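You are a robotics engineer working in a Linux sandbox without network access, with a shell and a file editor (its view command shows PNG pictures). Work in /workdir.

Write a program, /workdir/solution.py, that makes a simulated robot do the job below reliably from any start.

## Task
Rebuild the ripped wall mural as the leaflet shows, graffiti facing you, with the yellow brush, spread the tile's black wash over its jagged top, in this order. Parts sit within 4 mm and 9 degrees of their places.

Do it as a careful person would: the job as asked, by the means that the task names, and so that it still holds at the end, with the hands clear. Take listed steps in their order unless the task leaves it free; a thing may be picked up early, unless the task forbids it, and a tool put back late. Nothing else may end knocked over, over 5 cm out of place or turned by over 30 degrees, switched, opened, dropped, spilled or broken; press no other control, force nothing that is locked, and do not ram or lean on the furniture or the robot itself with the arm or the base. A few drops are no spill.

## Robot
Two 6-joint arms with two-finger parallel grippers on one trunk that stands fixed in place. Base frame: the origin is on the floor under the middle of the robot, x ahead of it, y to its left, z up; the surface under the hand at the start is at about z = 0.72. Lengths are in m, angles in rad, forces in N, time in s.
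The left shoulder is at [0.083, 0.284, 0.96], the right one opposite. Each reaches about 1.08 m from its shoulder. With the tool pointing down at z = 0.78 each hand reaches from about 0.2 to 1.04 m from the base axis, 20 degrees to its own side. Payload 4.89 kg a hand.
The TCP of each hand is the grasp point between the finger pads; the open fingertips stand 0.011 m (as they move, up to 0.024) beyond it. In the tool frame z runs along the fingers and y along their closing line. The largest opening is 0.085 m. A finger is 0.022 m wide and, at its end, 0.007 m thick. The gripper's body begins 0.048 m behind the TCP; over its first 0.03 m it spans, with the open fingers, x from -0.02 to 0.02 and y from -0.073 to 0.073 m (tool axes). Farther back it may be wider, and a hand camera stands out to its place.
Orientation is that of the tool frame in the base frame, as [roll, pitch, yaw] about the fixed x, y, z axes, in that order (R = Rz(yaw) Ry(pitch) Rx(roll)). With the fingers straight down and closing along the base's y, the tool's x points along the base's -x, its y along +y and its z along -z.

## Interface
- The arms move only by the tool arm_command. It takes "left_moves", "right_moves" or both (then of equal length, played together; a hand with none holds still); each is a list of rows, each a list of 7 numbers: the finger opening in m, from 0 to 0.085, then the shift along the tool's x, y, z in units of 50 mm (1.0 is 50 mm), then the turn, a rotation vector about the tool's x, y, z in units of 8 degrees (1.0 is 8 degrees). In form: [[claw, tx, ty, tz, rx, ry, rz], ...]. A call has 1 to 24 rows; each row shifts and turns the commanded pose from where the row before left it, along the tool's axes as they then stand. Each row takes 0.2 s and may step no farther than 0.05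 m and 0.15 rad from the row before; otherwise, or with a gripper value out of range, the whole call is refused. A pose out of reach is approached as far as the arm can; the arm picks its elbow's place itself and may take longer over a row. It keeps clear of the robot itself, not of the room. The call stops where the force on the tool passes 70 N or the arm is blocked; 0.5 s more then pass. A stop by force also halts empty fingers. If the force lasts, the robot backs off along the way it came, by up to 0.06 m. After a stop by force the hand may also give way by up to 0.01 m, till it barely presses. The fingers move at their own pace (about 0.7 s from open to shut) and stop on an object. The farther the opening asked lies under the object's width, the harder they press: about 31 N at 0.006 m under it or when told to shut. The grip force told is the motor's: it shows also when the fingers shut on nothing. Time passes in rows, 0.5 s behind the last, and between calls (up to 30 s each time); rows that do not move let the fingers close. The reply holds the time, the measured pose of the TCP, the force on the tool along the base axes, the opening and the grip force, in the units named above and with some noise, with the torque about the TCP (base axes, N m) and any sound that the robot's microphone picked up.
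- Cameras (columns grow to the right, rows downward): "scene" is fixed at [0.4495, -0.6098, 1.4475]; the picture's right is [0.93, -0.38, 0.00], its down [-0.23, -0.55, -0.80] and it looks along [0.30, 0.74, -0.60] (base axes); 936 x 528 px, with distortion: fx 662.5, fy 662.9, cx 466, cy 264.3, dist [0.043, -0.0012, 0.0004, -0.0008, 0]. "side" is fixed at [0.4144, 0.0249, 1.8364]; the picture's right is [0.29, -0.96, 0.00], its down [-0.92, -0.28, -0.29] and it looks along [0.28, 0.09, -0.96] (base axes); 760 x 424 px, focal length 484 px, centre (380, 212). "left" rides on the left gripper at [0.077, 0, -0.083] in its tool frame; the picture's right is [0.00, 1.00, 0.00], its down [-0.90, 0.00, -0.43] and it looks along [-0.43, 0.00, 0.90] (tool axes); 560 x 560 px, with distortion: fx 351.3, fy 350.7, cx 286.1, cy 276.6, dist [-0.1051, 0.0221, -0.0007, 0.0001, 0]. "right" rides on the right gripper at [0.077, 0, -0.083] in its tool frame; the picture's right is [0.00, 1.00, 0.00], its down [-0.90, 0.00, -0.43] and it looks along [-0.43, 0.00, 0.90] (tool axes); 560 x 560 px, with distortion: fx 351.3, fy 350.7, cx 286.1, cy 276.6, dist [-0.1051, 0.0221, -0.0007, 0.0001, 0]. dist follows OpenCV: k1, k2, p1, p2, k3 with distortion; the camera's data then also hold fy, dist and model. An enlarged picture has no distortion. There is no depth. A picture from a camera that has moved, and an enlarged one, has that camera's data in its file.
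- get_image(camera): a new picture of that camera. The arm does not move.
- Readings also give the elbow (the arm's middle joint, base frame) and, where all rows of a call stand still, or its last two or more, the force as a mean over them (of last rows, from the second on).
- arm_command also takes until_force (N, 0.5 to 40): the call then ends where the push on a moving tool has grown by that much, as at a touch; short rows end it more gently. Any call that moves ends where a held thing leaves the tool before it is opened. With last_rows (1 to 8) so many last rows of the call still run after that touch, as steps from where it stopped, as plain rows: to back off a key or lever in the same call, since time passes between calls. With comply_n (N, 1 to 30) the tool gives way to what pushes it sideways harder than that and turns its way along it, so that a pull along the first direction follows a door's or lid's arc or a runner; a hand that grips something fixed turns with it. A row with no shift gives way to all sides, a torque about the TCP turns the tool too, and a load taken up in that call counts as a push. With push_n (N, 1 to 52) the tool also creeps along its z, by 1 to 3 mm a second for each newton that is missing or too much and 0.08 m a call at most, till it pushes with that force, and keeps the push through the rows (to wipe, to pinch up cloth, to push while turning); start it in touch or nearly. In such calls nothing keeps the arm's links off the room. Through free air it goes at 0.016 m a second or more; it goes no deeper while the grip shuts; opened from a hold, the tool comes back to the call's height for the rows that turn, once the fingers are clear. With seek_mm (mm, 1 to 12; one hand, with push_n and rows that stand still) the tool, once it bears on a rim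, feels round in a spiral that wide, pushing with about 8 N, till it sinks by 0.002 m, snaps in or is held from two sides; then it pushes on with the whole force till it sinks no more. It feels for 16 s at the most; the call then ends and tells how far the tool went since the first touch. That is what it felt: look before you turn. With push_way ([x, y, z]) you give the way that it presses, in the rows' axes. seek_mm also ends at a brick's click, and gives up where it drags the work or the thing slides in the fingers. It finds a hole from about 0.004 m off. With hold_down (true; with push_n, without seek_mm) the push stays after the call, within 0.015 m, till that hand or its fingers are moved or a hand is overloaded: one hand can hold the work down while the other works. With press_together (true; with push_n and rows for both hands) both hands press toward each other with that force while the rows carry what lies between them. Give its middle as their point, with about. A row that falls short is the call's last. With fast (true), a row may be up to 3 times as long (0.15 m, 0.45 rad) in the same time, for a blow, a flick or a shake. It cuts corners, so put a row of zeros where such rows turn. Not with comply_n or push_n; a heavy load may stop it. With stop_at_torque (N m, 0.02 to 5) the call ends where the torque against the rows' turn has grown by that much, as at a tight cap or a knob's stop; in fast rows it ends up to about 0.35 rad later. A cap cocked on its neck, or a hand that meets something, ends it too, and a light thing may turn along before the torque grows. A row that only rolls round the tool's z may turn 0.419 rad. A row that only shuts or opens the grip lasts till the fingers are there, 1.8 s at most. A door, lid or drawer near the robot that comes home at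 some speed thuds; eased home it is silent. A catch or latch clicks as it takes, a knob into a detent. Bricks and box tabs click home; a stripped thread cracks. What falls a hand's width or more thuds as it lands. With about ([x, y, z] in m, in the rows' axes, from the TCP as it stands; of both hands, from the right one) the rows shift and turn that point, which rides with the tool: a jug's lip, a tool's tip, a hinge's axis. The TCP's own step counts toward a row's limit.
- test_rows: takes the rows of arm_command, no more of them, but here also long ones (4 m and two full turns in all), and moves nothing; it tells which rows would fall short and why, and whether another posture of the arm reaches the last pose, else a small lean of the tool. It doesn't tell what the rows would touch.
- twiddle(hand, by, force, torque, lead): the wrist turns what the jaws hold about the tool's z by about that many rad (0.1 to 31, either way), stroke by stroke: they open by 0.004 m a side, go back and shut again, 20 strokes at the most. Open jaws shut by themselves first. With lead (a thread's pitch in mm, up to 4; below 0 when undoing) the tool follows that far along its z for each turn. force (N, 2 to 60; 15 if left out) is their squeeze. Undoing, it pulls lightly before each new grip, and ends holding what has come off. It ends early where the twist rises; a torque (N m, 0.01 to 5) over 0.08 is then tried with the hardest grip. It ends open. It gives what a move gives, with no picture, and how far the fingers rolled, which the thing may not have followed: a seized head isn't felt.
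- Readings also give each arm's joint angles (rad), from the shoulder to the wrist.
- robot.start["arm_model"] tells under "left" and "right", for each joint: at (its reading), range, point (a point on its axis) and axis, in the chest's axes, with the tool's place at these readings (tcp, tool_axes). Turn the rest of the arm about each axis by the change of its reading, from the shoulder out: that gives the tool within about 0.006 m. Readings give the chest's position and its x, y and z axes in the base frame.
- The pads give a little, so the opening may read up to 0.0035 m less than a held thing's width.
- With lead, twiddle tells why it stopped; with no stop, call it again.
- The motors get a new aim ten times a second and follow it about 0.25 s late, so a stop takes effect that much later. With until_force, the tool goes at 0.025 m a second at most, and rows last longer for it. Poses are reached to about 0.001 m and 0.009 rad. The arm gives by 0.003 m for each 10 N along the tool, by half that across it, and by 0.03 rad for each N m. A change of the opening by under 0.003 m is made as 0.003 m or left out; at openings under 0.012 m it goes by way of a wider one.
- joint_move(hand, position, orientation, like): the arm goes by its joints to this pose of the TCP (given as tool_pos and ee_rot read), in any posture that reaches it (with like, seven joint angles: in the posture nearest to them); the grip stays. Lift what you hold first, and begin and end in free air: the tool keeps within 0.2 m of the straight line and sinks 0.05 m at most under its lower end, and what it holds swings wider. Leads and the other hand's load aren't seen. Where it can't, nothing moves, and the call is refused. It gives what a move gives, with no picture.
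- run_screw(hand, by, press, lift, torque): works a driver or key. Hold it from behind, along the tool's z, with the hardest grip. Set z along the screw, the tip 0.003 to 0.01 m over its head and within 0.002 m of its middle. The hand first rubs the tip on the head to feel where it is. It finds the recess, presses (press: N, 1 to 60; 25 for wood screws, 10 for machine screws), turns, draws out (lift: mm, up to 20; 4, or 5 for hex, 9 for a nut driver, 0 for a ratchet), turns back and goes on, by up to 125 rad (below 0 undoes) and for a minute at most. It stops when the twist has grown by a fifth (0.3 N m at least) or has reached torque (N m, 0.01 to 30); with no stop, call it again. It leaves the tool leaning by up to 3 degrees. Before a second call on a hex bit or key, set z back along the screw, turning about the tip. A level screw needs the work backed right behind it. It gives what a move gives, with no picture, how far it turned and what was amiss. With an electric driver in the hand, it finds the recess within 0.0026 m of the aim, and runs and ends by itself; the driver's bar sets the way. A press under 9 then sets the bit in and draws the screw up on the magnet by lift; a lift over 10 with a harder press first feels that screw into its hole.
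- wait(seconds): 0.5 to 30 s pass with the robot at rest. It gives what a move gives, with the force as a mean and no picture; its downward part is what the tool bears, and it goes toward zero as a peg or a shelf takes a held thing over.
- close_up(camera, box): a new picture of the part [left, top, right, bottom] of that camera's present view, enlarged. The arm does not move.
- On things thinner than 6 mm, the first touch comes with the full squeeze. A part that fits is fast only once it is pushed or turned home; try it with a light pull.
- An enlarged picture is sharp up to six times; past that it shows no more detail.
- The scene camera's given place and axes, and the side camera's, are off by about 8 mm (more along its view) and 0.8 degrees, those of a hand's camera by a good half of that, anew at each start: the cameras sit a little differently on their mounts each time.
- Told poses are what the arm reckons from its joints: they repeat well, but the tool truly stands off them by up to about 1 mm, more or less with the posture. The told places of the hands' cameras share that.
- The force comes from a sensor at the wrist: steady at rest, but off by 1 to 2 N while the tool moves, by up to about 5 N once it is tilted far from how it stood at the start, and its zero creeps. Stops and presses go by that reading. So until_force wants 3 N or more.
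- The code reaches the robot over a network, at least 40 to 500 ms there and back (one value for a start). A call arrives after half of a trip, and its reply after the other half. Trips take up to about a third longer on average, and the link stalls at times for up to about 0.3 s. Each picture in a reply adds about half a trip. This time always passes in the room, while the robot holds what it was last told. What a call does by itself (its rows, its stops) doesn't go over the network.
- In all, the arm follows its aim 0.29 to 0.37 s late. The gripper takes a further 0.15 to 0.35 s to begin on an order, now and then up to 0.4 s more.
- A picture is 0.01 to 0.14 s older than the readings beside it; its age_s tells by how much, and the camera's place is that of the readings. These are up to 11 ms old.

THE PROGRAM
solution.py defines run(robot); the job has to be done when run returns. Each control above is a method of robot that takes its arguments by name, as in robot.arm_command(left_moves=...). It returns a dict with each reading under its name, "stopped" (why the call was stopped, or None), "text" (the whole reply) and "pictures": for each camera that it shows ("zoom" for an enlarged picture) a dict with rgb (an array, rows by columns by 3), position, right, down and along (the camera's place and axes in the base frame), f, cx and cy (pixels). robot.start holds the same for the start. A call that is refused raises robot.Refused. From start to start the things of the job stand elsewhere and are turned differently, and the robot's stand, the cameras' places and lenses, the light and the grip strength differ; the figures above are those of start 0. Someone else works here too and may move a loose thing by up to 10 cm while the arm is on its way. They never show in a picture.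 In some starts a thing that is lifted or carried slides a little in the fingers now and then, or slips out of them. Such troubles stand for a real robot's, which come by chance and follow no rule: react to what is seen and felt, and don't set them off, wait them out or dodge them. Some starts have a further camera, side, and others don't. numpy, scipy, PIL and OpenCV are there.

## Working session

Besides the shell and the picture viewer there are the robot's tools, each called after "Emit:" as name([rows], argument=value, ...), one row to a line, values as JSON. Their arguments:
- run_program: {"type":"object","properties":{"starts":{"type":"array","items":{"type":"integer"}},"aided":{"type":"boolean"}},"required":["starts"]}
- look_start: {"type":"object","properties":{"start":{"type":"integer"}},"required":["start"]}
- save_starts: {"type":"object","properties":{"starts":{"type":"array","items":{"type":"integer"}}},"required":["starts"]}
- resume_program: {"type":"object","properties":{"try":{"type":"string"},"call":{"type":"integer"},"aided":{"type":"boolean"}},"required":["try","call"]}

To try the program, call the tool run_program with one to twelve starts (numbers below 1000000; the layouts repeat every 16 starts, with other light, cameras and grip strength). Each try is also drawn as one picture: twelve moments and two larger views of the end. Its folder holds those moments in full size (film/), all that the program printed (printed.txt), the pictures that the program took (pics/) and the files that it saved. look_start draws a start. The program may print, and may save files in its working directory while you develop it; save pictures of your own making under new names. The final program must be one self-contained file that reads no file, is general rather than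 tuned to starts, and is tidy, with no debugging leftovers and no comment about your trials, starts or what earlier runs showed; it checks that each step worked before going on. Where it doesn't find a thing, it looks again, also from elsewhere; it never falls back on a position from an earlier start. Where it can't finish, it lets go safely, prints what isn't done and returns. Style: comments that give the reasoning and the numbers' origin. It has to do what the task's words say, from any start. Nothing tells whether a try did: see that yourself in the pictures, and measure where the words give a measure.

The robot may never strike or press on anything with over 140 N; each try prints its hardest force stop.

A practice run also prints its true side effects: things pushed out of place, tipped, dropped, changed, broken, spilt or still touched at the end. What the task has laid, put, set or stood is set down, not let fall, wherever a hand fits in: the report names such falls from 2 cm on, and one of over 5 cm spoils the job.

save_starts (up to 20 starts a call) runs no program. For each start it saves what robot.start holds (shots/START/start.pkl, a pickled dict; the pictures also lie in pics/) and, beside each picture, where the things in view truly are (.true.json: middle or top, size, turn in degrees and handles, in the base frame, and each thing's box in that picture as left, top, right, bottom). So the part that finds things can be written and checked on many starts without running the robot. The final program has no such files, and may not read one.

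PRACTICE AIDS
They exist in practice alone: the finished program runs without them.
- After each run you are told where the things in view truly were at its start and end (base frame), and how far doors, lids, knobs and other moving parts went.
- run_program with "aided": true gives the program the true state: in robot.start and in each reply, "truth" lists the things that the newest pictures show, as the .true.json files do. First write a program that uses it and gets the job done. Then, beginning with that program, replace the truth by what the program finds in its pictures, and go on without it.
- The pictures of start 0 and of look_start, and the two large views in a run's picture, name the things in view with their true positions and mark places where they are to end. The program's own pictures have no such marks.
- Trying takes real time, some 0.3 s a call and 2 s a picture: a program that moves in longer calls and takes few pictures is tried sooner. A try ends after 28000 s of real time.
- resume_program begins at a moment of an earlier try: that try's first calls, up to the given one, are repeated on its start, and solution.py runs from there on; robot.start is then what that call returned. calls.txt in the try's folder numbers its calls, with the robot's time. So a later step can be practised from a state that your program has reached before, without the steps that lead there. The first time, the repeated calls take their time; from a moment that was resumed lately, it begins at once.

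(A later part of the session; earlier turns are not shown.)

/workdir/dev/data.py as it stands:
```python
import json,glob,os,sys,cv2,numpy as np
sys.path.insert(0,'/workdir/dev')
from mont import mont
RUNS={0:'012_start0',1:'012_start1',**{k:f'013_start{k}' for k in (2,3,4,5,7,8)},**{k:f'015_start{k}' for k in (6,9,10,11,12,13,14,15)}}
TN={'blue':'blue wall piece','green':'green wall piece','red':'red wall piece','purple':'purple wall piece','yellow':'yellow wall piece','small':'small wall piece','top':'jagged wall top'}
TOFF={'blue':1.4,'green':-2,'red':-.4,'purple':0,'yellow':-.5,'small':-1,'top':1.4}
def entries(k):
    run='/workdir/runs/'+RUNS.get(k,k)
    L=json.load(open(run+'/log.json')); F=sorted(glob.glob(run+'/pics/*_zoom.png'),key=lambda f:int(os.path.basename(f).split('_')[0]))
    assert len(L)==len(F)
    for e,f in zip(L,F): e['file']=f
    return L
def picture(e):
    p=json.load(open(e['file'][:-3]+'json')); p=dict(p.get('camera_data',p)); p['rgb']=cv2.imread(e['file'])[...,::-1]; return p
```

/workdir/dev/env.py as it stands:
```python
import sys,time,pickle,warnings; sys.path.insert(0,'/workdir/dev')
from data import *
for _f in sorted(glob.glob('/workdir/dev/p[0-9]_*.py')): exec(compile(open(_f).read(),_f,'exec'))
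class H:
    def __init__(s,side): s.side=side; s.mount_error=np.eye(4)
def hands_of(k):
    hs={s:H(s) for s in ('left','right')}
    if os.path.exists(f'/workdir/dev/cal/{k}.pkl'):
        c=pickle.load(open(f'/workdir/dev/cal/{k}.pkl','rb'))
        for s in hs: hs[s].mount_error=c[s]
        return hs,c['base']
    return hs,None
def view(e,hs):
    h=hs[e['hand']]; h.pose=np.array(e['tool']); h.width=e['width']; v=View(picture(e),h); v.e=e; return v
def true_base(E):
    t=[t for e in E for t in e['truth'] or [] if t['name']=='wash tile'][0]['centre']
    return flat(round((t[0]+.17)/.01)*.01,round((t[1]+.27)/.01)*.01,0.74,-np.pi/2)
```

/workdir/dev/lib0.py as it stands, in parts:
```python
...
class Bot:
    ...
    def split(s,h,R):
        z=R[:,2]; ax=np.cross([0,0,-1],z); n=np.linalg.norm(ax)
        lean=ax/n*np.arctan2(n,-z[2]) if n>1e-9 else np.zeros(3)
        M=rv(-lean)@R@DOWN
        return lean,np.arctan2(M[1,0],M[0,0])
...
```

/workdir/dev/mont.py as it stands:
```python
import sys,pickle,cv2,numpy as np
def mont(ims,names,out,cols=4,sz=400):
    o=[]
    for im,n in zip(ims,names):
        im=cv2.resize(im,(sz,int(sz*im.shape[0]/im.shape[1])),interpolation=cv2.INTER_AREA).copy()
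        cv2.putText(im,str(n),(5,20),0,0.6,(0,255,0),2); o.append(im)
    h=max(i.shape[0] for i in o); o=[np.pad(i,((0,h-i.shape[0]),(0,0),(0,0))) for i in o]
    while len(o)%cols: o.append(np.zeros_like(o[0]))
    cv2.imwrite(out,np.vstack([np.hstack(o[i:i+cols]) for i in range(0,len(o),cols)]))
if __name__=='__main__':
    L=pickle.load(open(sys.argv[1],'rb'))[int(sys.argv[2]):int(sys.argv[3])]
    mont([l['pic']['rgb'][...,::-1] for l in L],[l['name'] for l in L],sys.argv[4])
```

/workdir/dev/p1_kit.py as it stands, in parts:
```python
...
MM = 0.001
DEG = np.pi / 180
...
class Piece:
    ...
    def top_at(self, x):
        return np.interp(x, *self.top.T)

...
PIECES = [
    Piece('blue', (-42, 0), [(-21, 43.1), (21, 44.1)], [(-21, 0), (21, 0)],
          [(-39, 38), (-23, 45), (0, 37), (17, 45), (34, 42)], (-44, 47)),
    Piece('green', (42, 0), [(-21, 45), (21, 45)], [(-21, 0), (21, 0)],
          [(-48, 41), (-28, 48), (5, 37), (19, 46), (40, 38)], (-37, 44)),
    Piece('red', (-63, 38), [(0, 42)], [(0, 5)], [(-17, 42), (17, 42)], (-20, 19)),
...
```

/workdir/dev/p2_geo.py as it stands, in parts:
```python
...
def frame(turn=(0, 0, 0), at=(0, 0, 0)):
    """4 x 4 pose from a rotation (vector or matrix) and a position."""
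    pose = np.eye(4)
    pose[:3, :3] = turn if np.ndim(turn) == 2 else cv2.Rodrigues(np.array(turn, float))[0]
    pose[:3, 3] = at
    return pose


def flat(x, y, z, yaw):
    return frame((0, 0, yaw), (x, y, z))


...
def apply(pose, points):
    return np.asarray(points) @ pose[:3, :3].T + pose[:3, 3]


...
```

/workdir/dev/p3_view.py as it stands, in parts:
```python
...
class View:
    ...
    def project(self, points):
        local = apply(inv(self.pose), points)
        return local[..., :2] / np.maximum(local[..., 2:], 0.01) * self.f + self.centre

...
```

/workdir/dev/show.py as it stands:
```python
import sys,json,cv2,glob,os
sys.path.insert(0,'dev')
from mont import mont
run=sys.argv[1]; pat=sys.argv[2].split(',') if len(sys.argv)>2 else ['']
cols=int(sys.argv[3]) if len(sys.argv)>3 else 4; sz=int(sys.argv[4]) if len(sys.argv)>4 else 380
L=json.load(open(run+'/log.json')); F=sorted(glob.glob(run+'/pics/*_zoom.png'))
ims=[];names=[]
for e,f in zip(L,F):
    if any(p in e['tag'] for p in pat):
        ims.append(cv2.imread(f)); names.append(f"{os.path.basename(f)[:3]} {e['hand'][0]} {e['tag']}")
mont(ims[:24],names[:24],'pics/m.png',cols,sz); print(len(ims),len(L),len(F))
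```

View /workdir/start0/pics/000_scene.png

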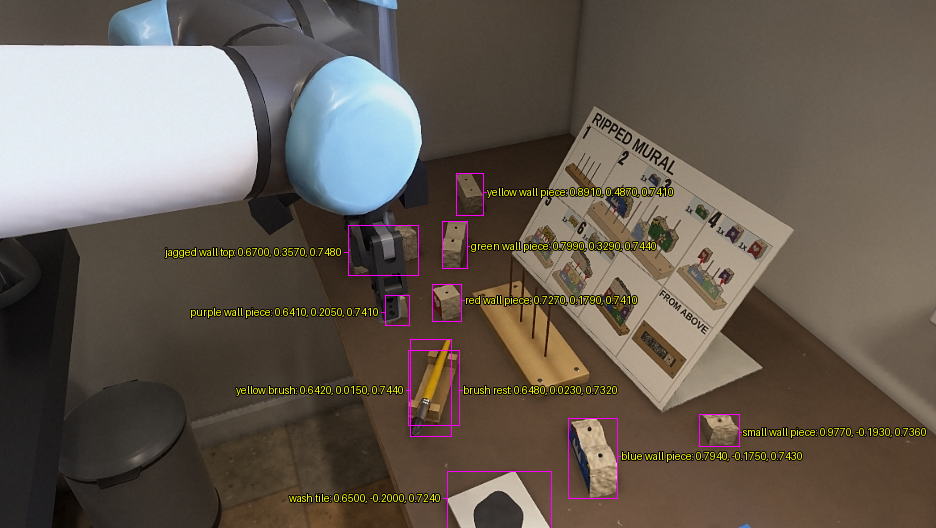

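View /workdir/start0/pics/000_side.png

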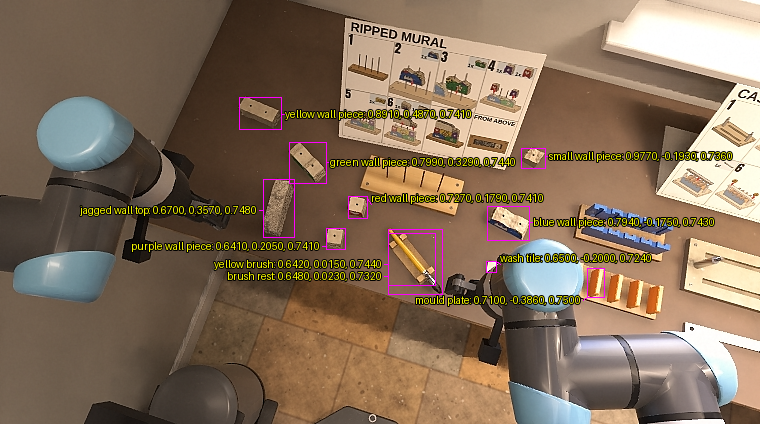

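```bash
cd /workdir; cat > dev/t_wall.py <<'EOF'
from env import *
ims=[];names=[]
xs=np.arange(-100,100,0.25)*MM; zs=np.arange(145,-5,-0.25)*MM
acc=[]
for k in range(16):
    E=entries(k); hs,base=hands_of(k)
    for e in E:
        if e['tag']=='wall':
            v=view(e,hs); X,Z=np.meshgrid(xs,zs); P=apply(base,np.stack([X,np.full_like(X,-17*MM),Z],-1))
            im=cv2.remap(picture(e)['rgb'],v.project(P).astype(np.float32),None,cv2.INTER_CUBIC)[...,::-1]
            ims.append(im); names.append(k); acc.append(im.astype(np.float32))
mont(ims[:12],names,'pics/m.png',4,400); print(names)
pickle.dump(acc,open('dev/wallacc.pkl','wb'))
cv2.imwrite('pics/a.png',cv2.resize(np.median(acc,0).astype(np.uint8),None,fx=1.6,fy=1.6,interpolation=cv2.INTER_CUBIC))
EOF
python3 dev/t_wall.py
```

```text
[0, 1, 6, 8, 9, 10, 11, 12, 13, 15]
```

View /workdir/pics/m.png

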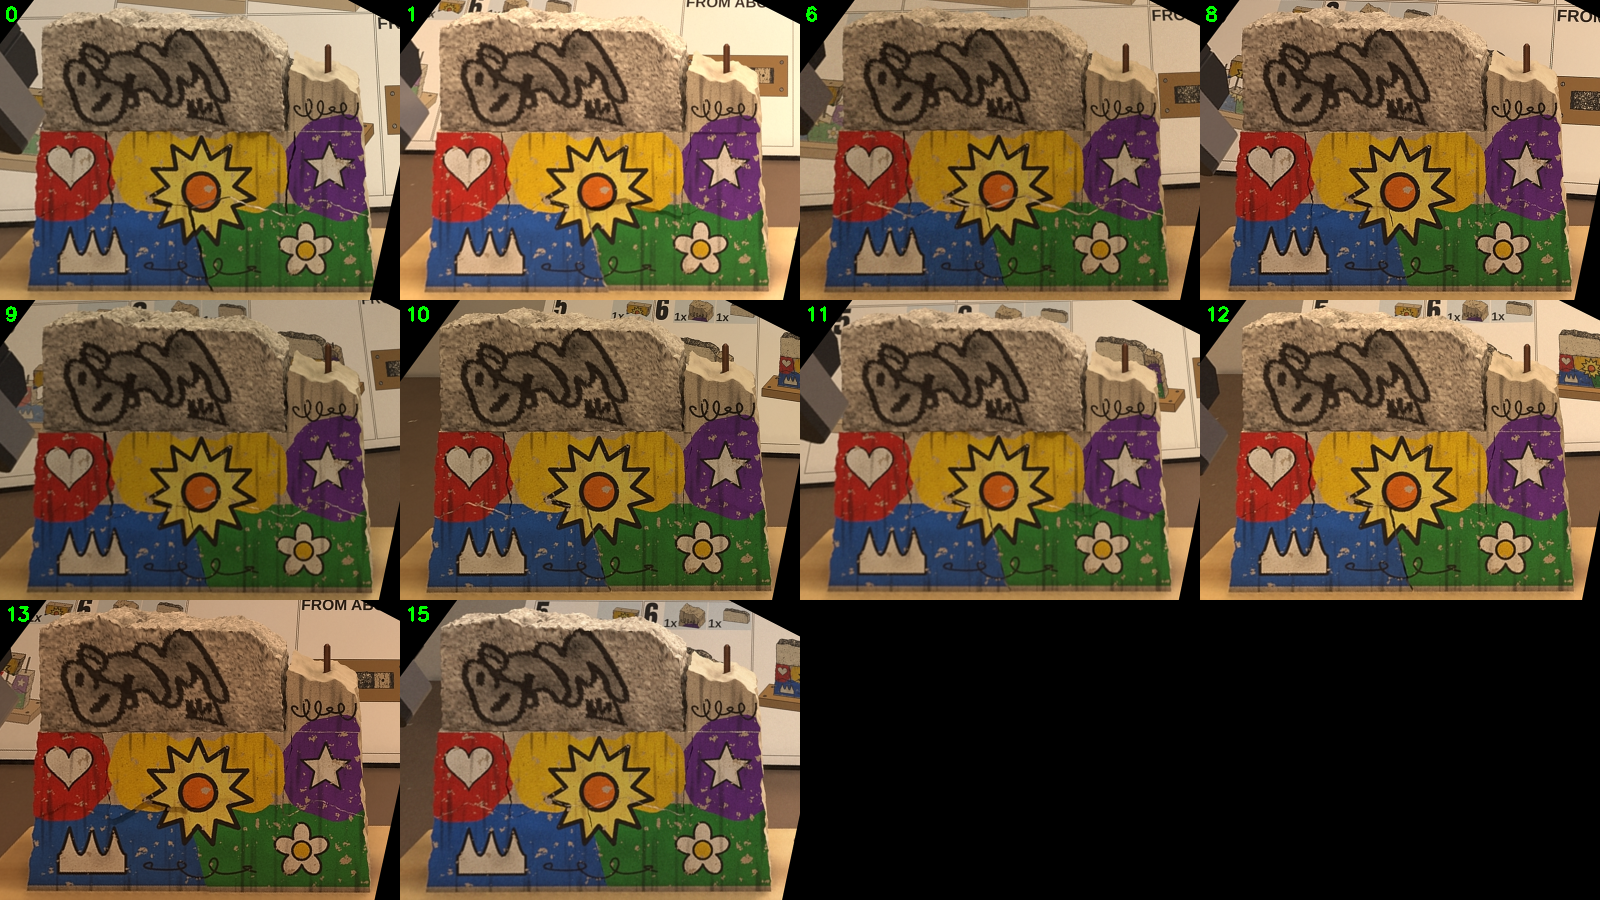

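View /workdir/pics/a.png

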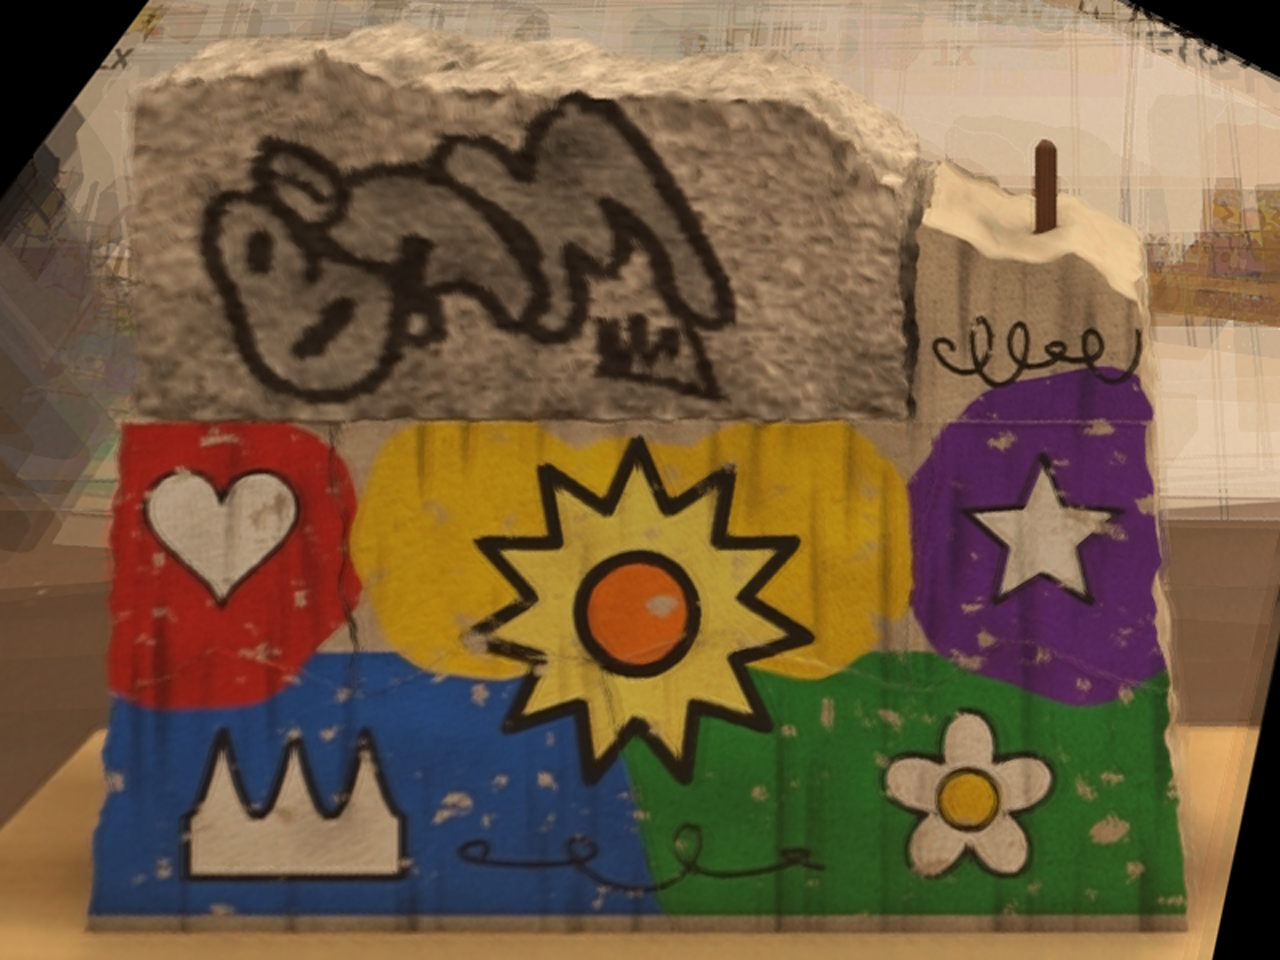

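```bash
cd /workdir; cat > dev/t_rect.py <<'EOF'
from env import *
def tpose(e,name):
    t=[t for t in e['truth'] if t['name']==TN[name]]
    if not t: return None
    t=t[0]
    return flat(*t['centre'][:2],0.72,t['yaw']*DEG+(np.pi if name=='top' else 0))@frame(at=(-TOFF[name]*MM,0,0))
if __name__=='__main__':
  S=8
  out={}
  for k in range(2,16):
    E=entries(k); hs,base=hands_of(k)
    for e in E:
        tg=e['tag'].split()
        if tg[0] in('insp1','insp2'):
            q=tpose(e,tg[1])
            if q is None: continue
            w=66 if tg[1]=='top' else 52 if tg[1] in('blue','green','yellow') else 26
            xs=np.arange(-w,w,1/S)*MM; zs=np.arange(62,-4,-1/S)*MM
            v=view(e,hs); X,Z=np.meshgrid(xs,zs); P=apply(q,np.stack([X,np.full_like(X,(-17 if tg[0]=='insp1' else 17)*MM),Z],-1))
            im=cv2.remap(picture(e)['rgb'],v.project(P).astype(np.float32),None,cv2.INTER_CUBIC)[...,::-1].astype(np.float32)
            out.setdefault((tg[1],tg[0]),[]).append(im/np.percentile(im,90)*200)
  med={}
  for key,L in out.items():
    ref=np.median(L,0).astype(np.float32); 
    for it in range(2):
        A=[]
        for im in L:
            g=lambda a:cv2.GaussianBlur(np.log(a.mean(2)+10),(0,0),3)-cv2.GaussianBlur(np.log(a.mean(2)+10),(0,0),20)
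            r=cv2.matchTemplate(g(im),g(ref)[20:-20,20:-20],cv2.TM_CCOEFF_NORMED); y,x=np.unravel_index(r.argmax(),r.shape)
            A.append(cv2.warpAffine(im,np.float32([[1,0,20-x],[0,1,20-y]]),im.shape[1::-1],borderMode=cv2.BORDER_REPLICATE))
        ref=np.median(A,0).astype(np.float32)
    med[key]=ref; print(key,len(L))
  pickle.dump(med,open('dev/faces.pkl','wb'))
EOF
python3 dev/t_rect.py; cat > dev/t_rect2.py <<'EOF'
from env import *
med=pickle.load(open('dev/faces.pkl','rb')); S=8
def g(name,tag):
    im=np.clip(med[name,tag]*1.15,0,255).astype(np.uint8).copy(); w=im.shape[1]//S//2
    for x in range(-60,61,10):
        if abs(x)<w:
            for z in range(0,61,10): cv2.drawMarker(im,((x+w)*S,(62-z)*S),(255,255,0),cv2.MARKER_CROSS,7)
            cv2.putText(im,str(x),((x+w)*S-10,im.shape[0]-4),0,0.45,(255,255,255),1)
    for z in range(0,61,10): cv2.putText(im,str(z),(2,(62-z)*S+4),0,0.45,(255,255,255),1)
    p=[p for p in PIECES if p.name==name][0]
    if hasattr(p,'shape'): cv2.polylines(im,[np.round((p.shape/MM*(1,-1)+(w,62))*S).astype(np.int32)],True,(255,0,255),1)
    return im
tag=sys.argv[1]
rows=[np.hstack([g(n,tag) for n in r]) for r in (('blue','green'),('yellow','red','purple'),('top','small'))]
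W=max(r.shape[1] for r in rows); cv2.imwrite('pics/a.png',np.vstack([np.pad(r,((0,0),(0,W-r.shape[1]),(0,0))) for r in rows]))
EOF
python3 dev/t_rect2.py insp1
```

```text
('blue', 'insp1') 11
('green', 'insp1') 14
('green', 'insp2') 14
('red', 'insp1') 13
('red', 'insp2') 14
('purple', 'insp1') 14
('purple', 'insp2') 12
('yellow', 'insp1') 12
('yellow', 'insp2') 11
('small', 'insp1') 14
('top', 'insp1') 13
('top', 'insp2') 12
('blue', 'insp2') 10
('small', 'insp2') 13
```

View /workdir/pics/a.png

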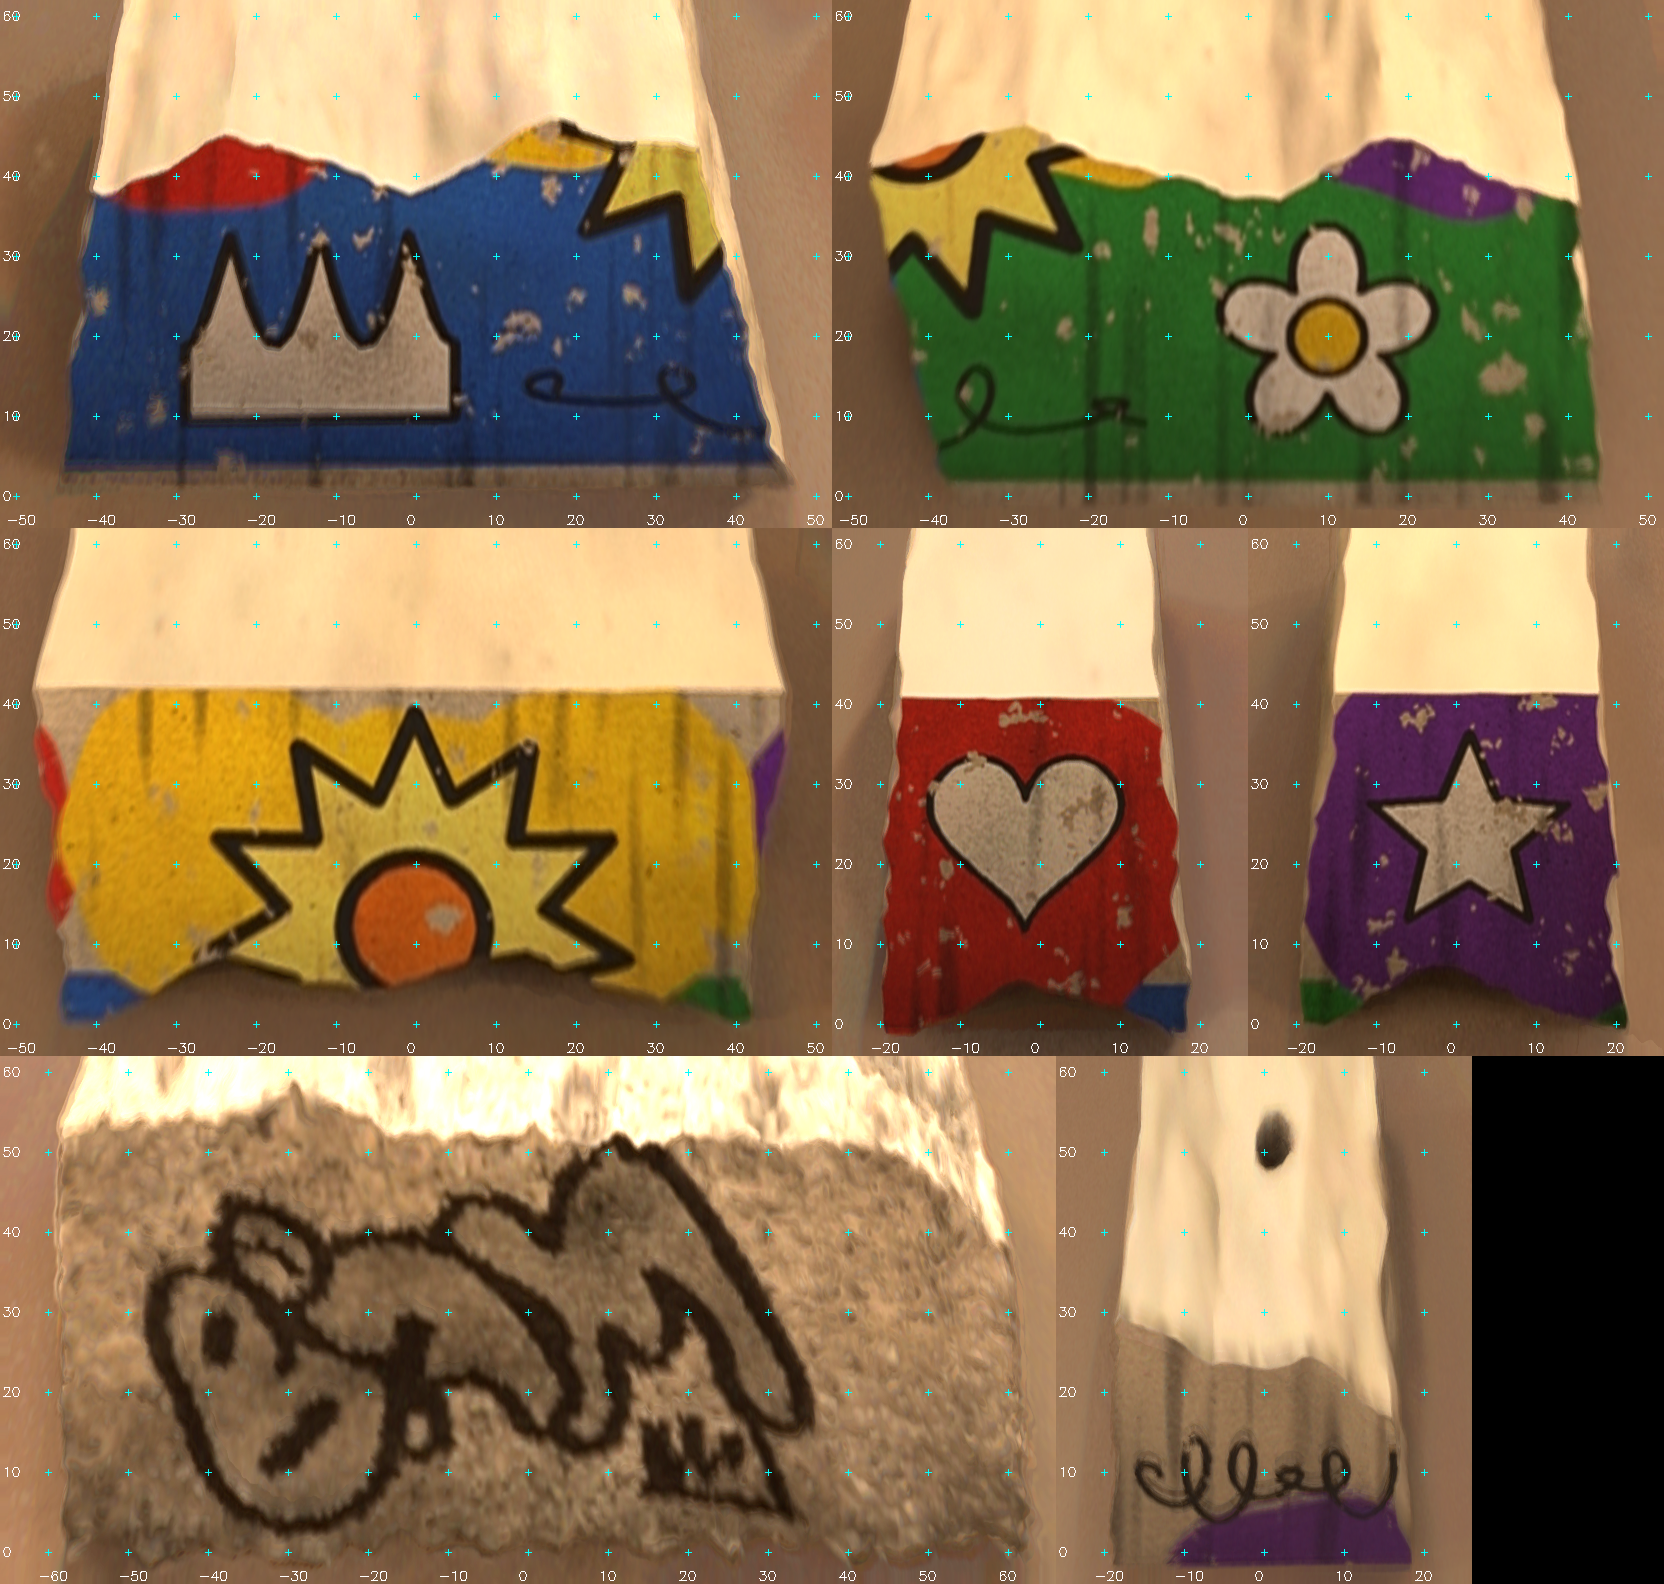

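```bash
cd /workdir; python3 dev/t_rect2.py insp2; cp pics/a.png pics/b.png; python3 -c "
import cv2; cv2.imwrite('pics/b.png',cv2.resize(cv2.imread('pics/b.png'),None,fx=0.65,fy=0.65,interpolation=cv2.INTER_AREA))"
cat > dev/t_rect3.py <<'EOF'
from t_rect import *
S=8; out={}
for k in range(2,16):
    E=entries(k); hs,base=hands_of(k)
    for e in E:
        tg=e['tag'].split()
        if tg[0] in('insp0',):
            q=tpose(e,tg[1]); p=[p for p in PIECES if p.name==tg[1]][0]
            if q is None: continue
            w=66 if tg[1]=='top' else 52 if tg[1] in('blue','green','yellow') else 26
            xs=np.arange(-w,w,1/S)*MM; ys=np.arange(24,-24,-1/S)*MM
            v=view(e,hs); X,Y=np.meshgrid(xs,ys); P=apply(q,np.stack([X,Y,p.top_at(X)],-1))
            im=cv2.remap(picture(e)['rgb'],v.project(P).astype(np.float32),None,cv2.INTER_CUBIC)[...,::-1].astype(np.float32)
            out.setdefault(tg[1],[]).append(im/np.percentile(im,90)*220)
med={}
for key,L in out.items():
    ref=np.median(L,0).astype(np.float32); 
    for it in range(2):
        A=[];D=[]
        for im in L:
            g=lambda a:cv2.GaussianBlur(np.log(a.mean(2)+10),(0,0),3)-cv2.GaussianBlur(np.log(a.mean(2)+10),(0,0),20)
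            r=cv2.matchTemplate(g(im),g(ref)[20:-20,20:-20],cv2.TM_CCOEFF_NORMED); y,x=np.unravel_index(r.argmax(),r.shape); D.append((x-20,y-20))
            A.append(cv2.warpAffine(im,np.float32([[1,0,20-x],[0,1,20-y]]),im.shape[1::-1],borderMode=cv2.BORDER_REPLICATE))
        ref=np.median(A,0).astype(np.float32)
    med[key]=ref; print(key,len(L),np.mean(D,0)/S,np.std(D,0)/S)
def g(name):
    im=np.clip(med[name],0,255).astype(np.uint8).copy(); w=im.shape[1]//S//2
    for x in range(-60,61,10):
        if abs(x)<w:
            for z in (-17,0,17): cv2.drawMarker(im,((x+w)*S,(24-z)*S),(255,0,0),cv2.MARKER_CROSS,7)
            cv2.putText(im,str(x),((x+w)*S-10,im.shape[0]-4),0,0.45,(255,255,255),1)
    return im
rows=[np.hstack([g(n) for n in r]) for r in (('blue','green'),('yellow','red','purple'),('top','small'))]
W=max(r.shape[1] for r in rows); cv2.imwrite('pics/a.png',np.vstack([np.pad(r,((0,0),(0,W-r.shape[1]),(0,0))) for r in rows]))
EOF
cd /workdir && PYTHONPATH=dev python3 dev/t_rect3.py
```

```text
Traceback (most recent call last):
  File "/workdir/dev/t_rect3.py", line 1, in <module>
    from t_rect import *
  File "/workdir/dev/t_rect.py", line 1, in <module>
    from env import *
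  File "/workdir/dev/env.py", line 2, in <module>
    from data import *
  File "/workdir/dev/data.py", line 1, in <module>
    import json,glob,os,sys,cv2,numpy as np
ModuleNotFoundError: No module named 'cv2'
```

View /workdir/pics/b.png

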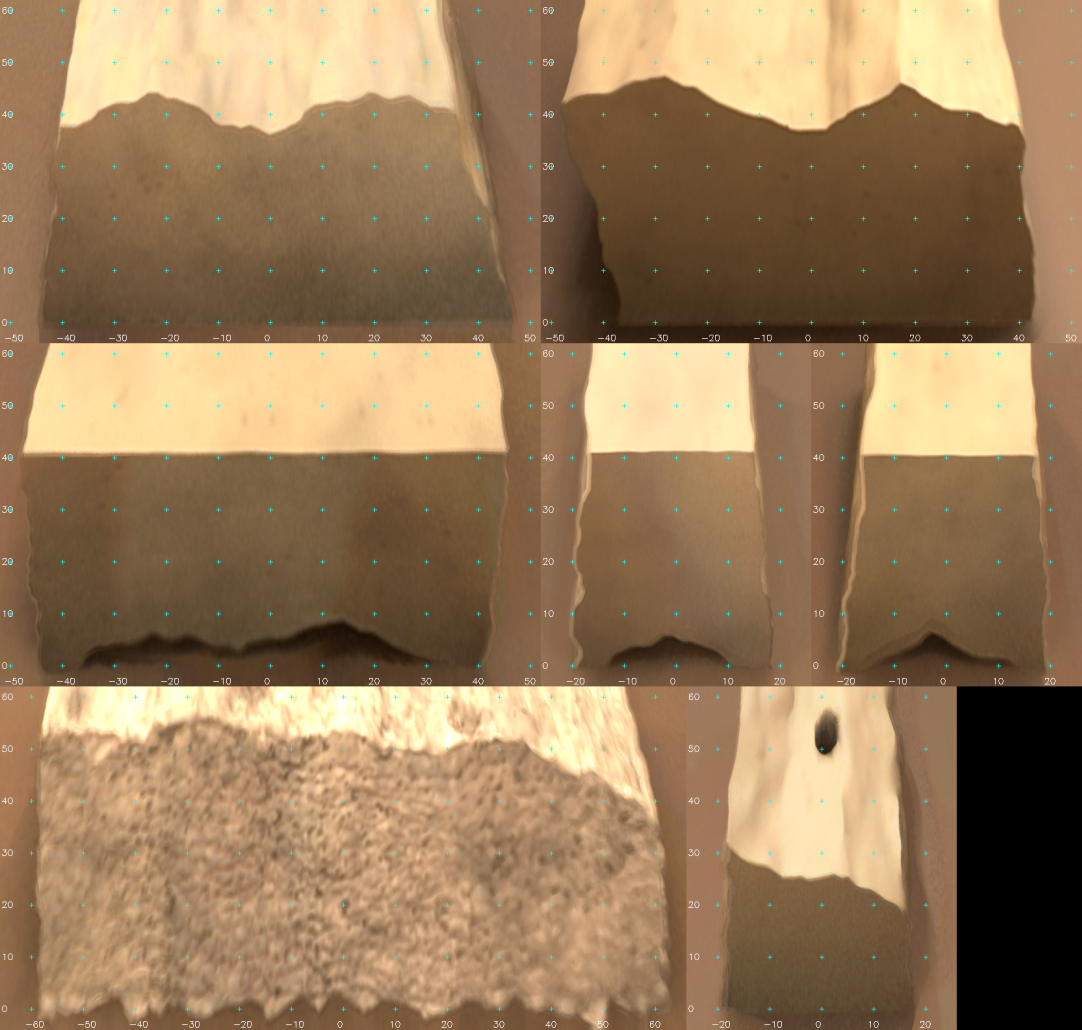

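View /workdir/pics/a.png

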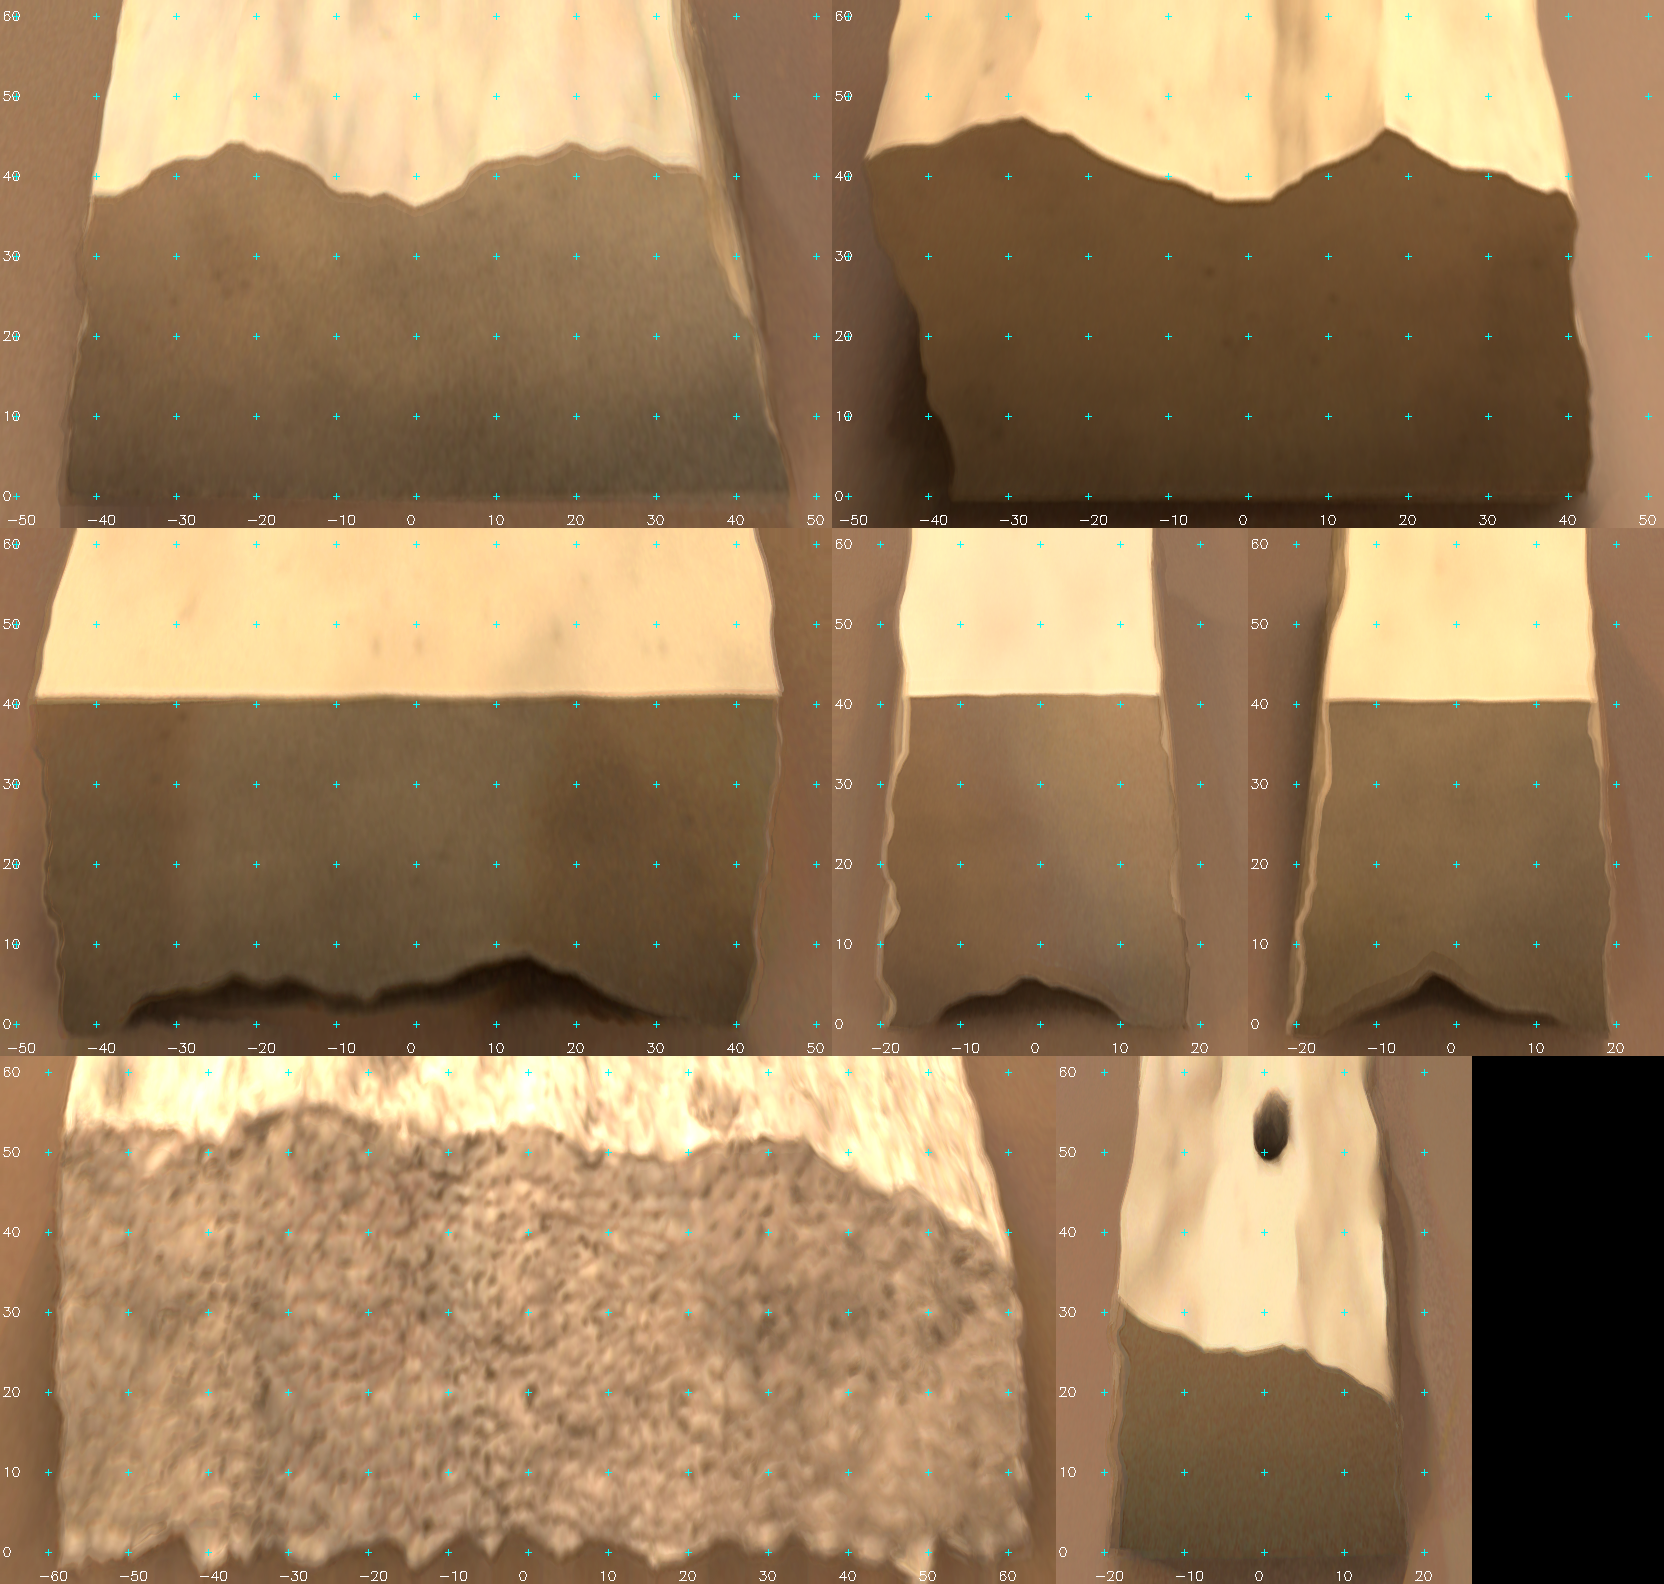

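```bash
cd /workdir && python3 dev/t_rect3.py
```

```text
blue 14 [0.         0.11607143] [0.8788182  0.80797405]
green 14 [0.08928571 0.        ] [0.60398338 0.65974833]
red 14 [0.14285714 0.03571429] [0.9388171  0.64508542]
purple 14 [-0.00892857  0.15178571] [0.75808777 0.70263943]
yellow 14 [0.0625     0.01785714] [0.73001651 0.62116168]
small 14 [-0.00892857 -0.00892857] [1.05164018 0.9019625 ]
top 14 [-0.05357143 -0.0625    ] [0.77447316 0.92310375]
```

View /workdir/pics/a.png

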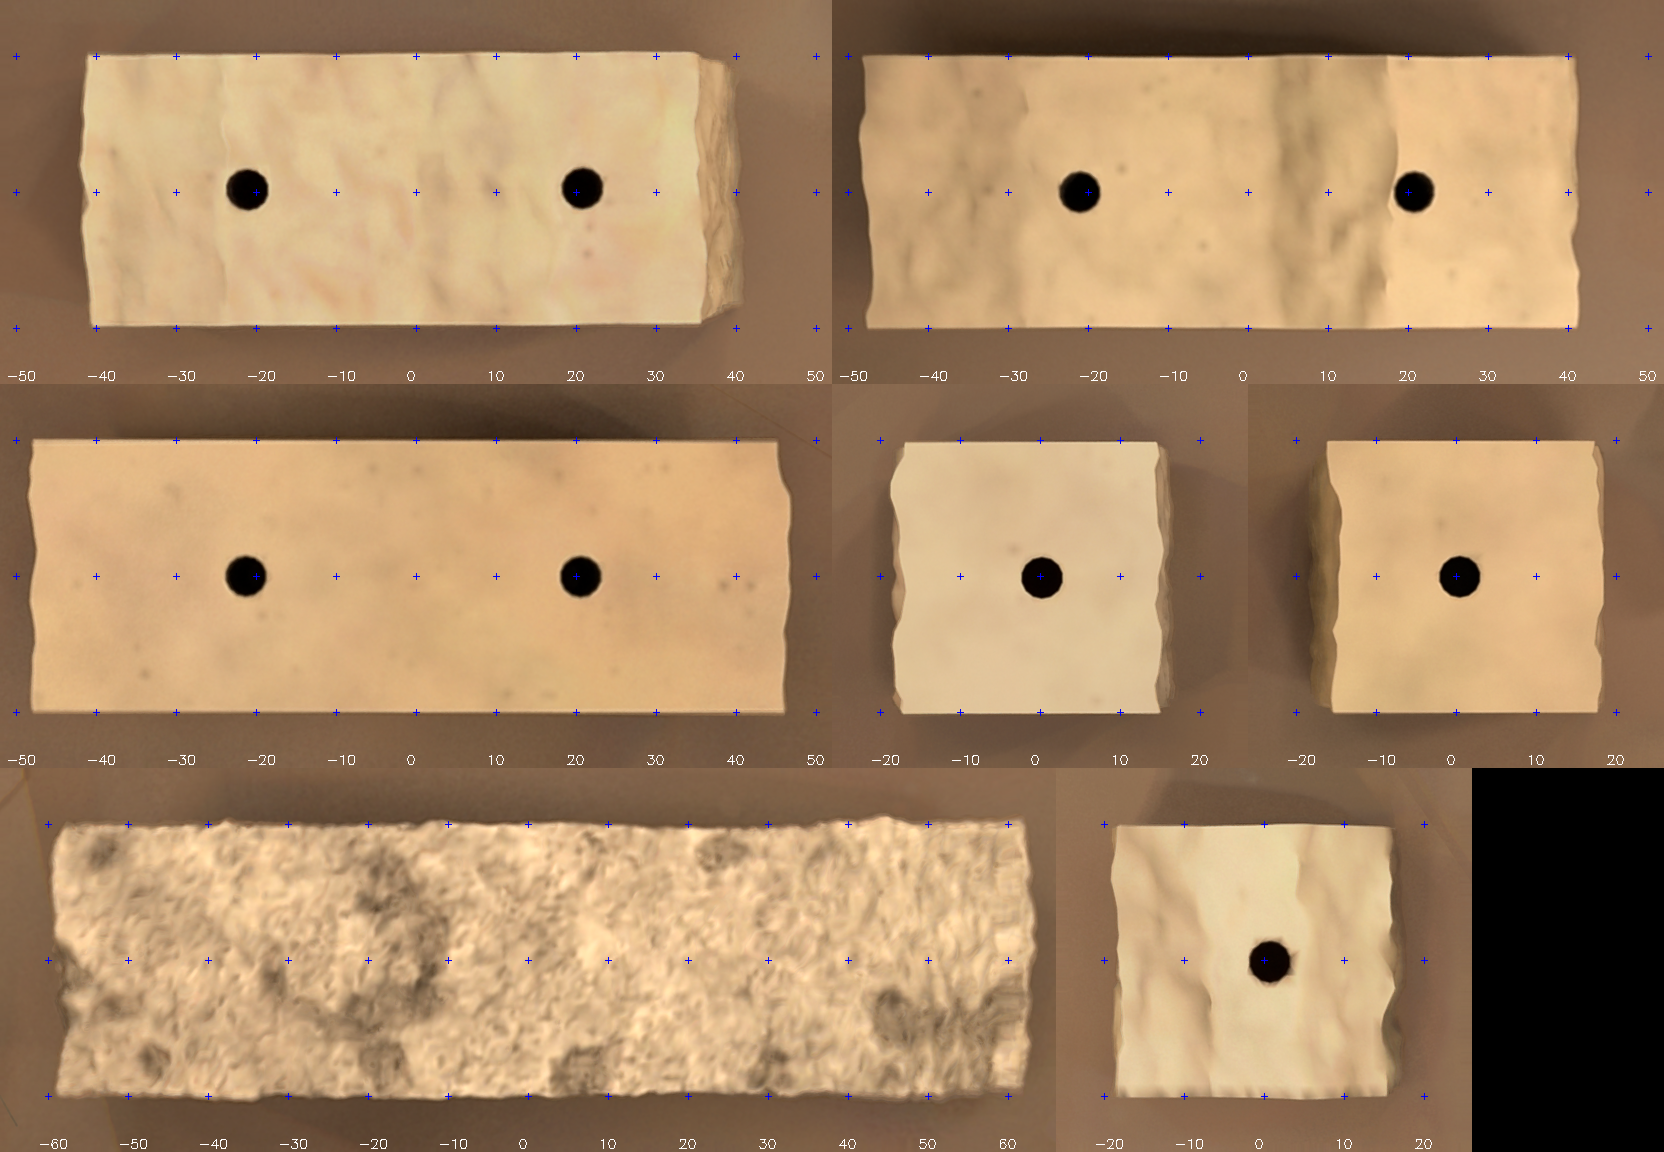

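```bash
cd /workdir && python3 dev/show.py runs/015_start9 hover,down,carried 6 270; cp pics/m.png pics/m0.png;  python3 dev/show.py runs/015_start12 survey,wide,cal 6 270; python3 -c "
import cv2,glob;print(cv2.imread(glob.glob('runs/015_start9/pics/*zoom.png')[0]).shape)"
```

```text
21 92 92
18 104 104
(560, 560, 3)
```

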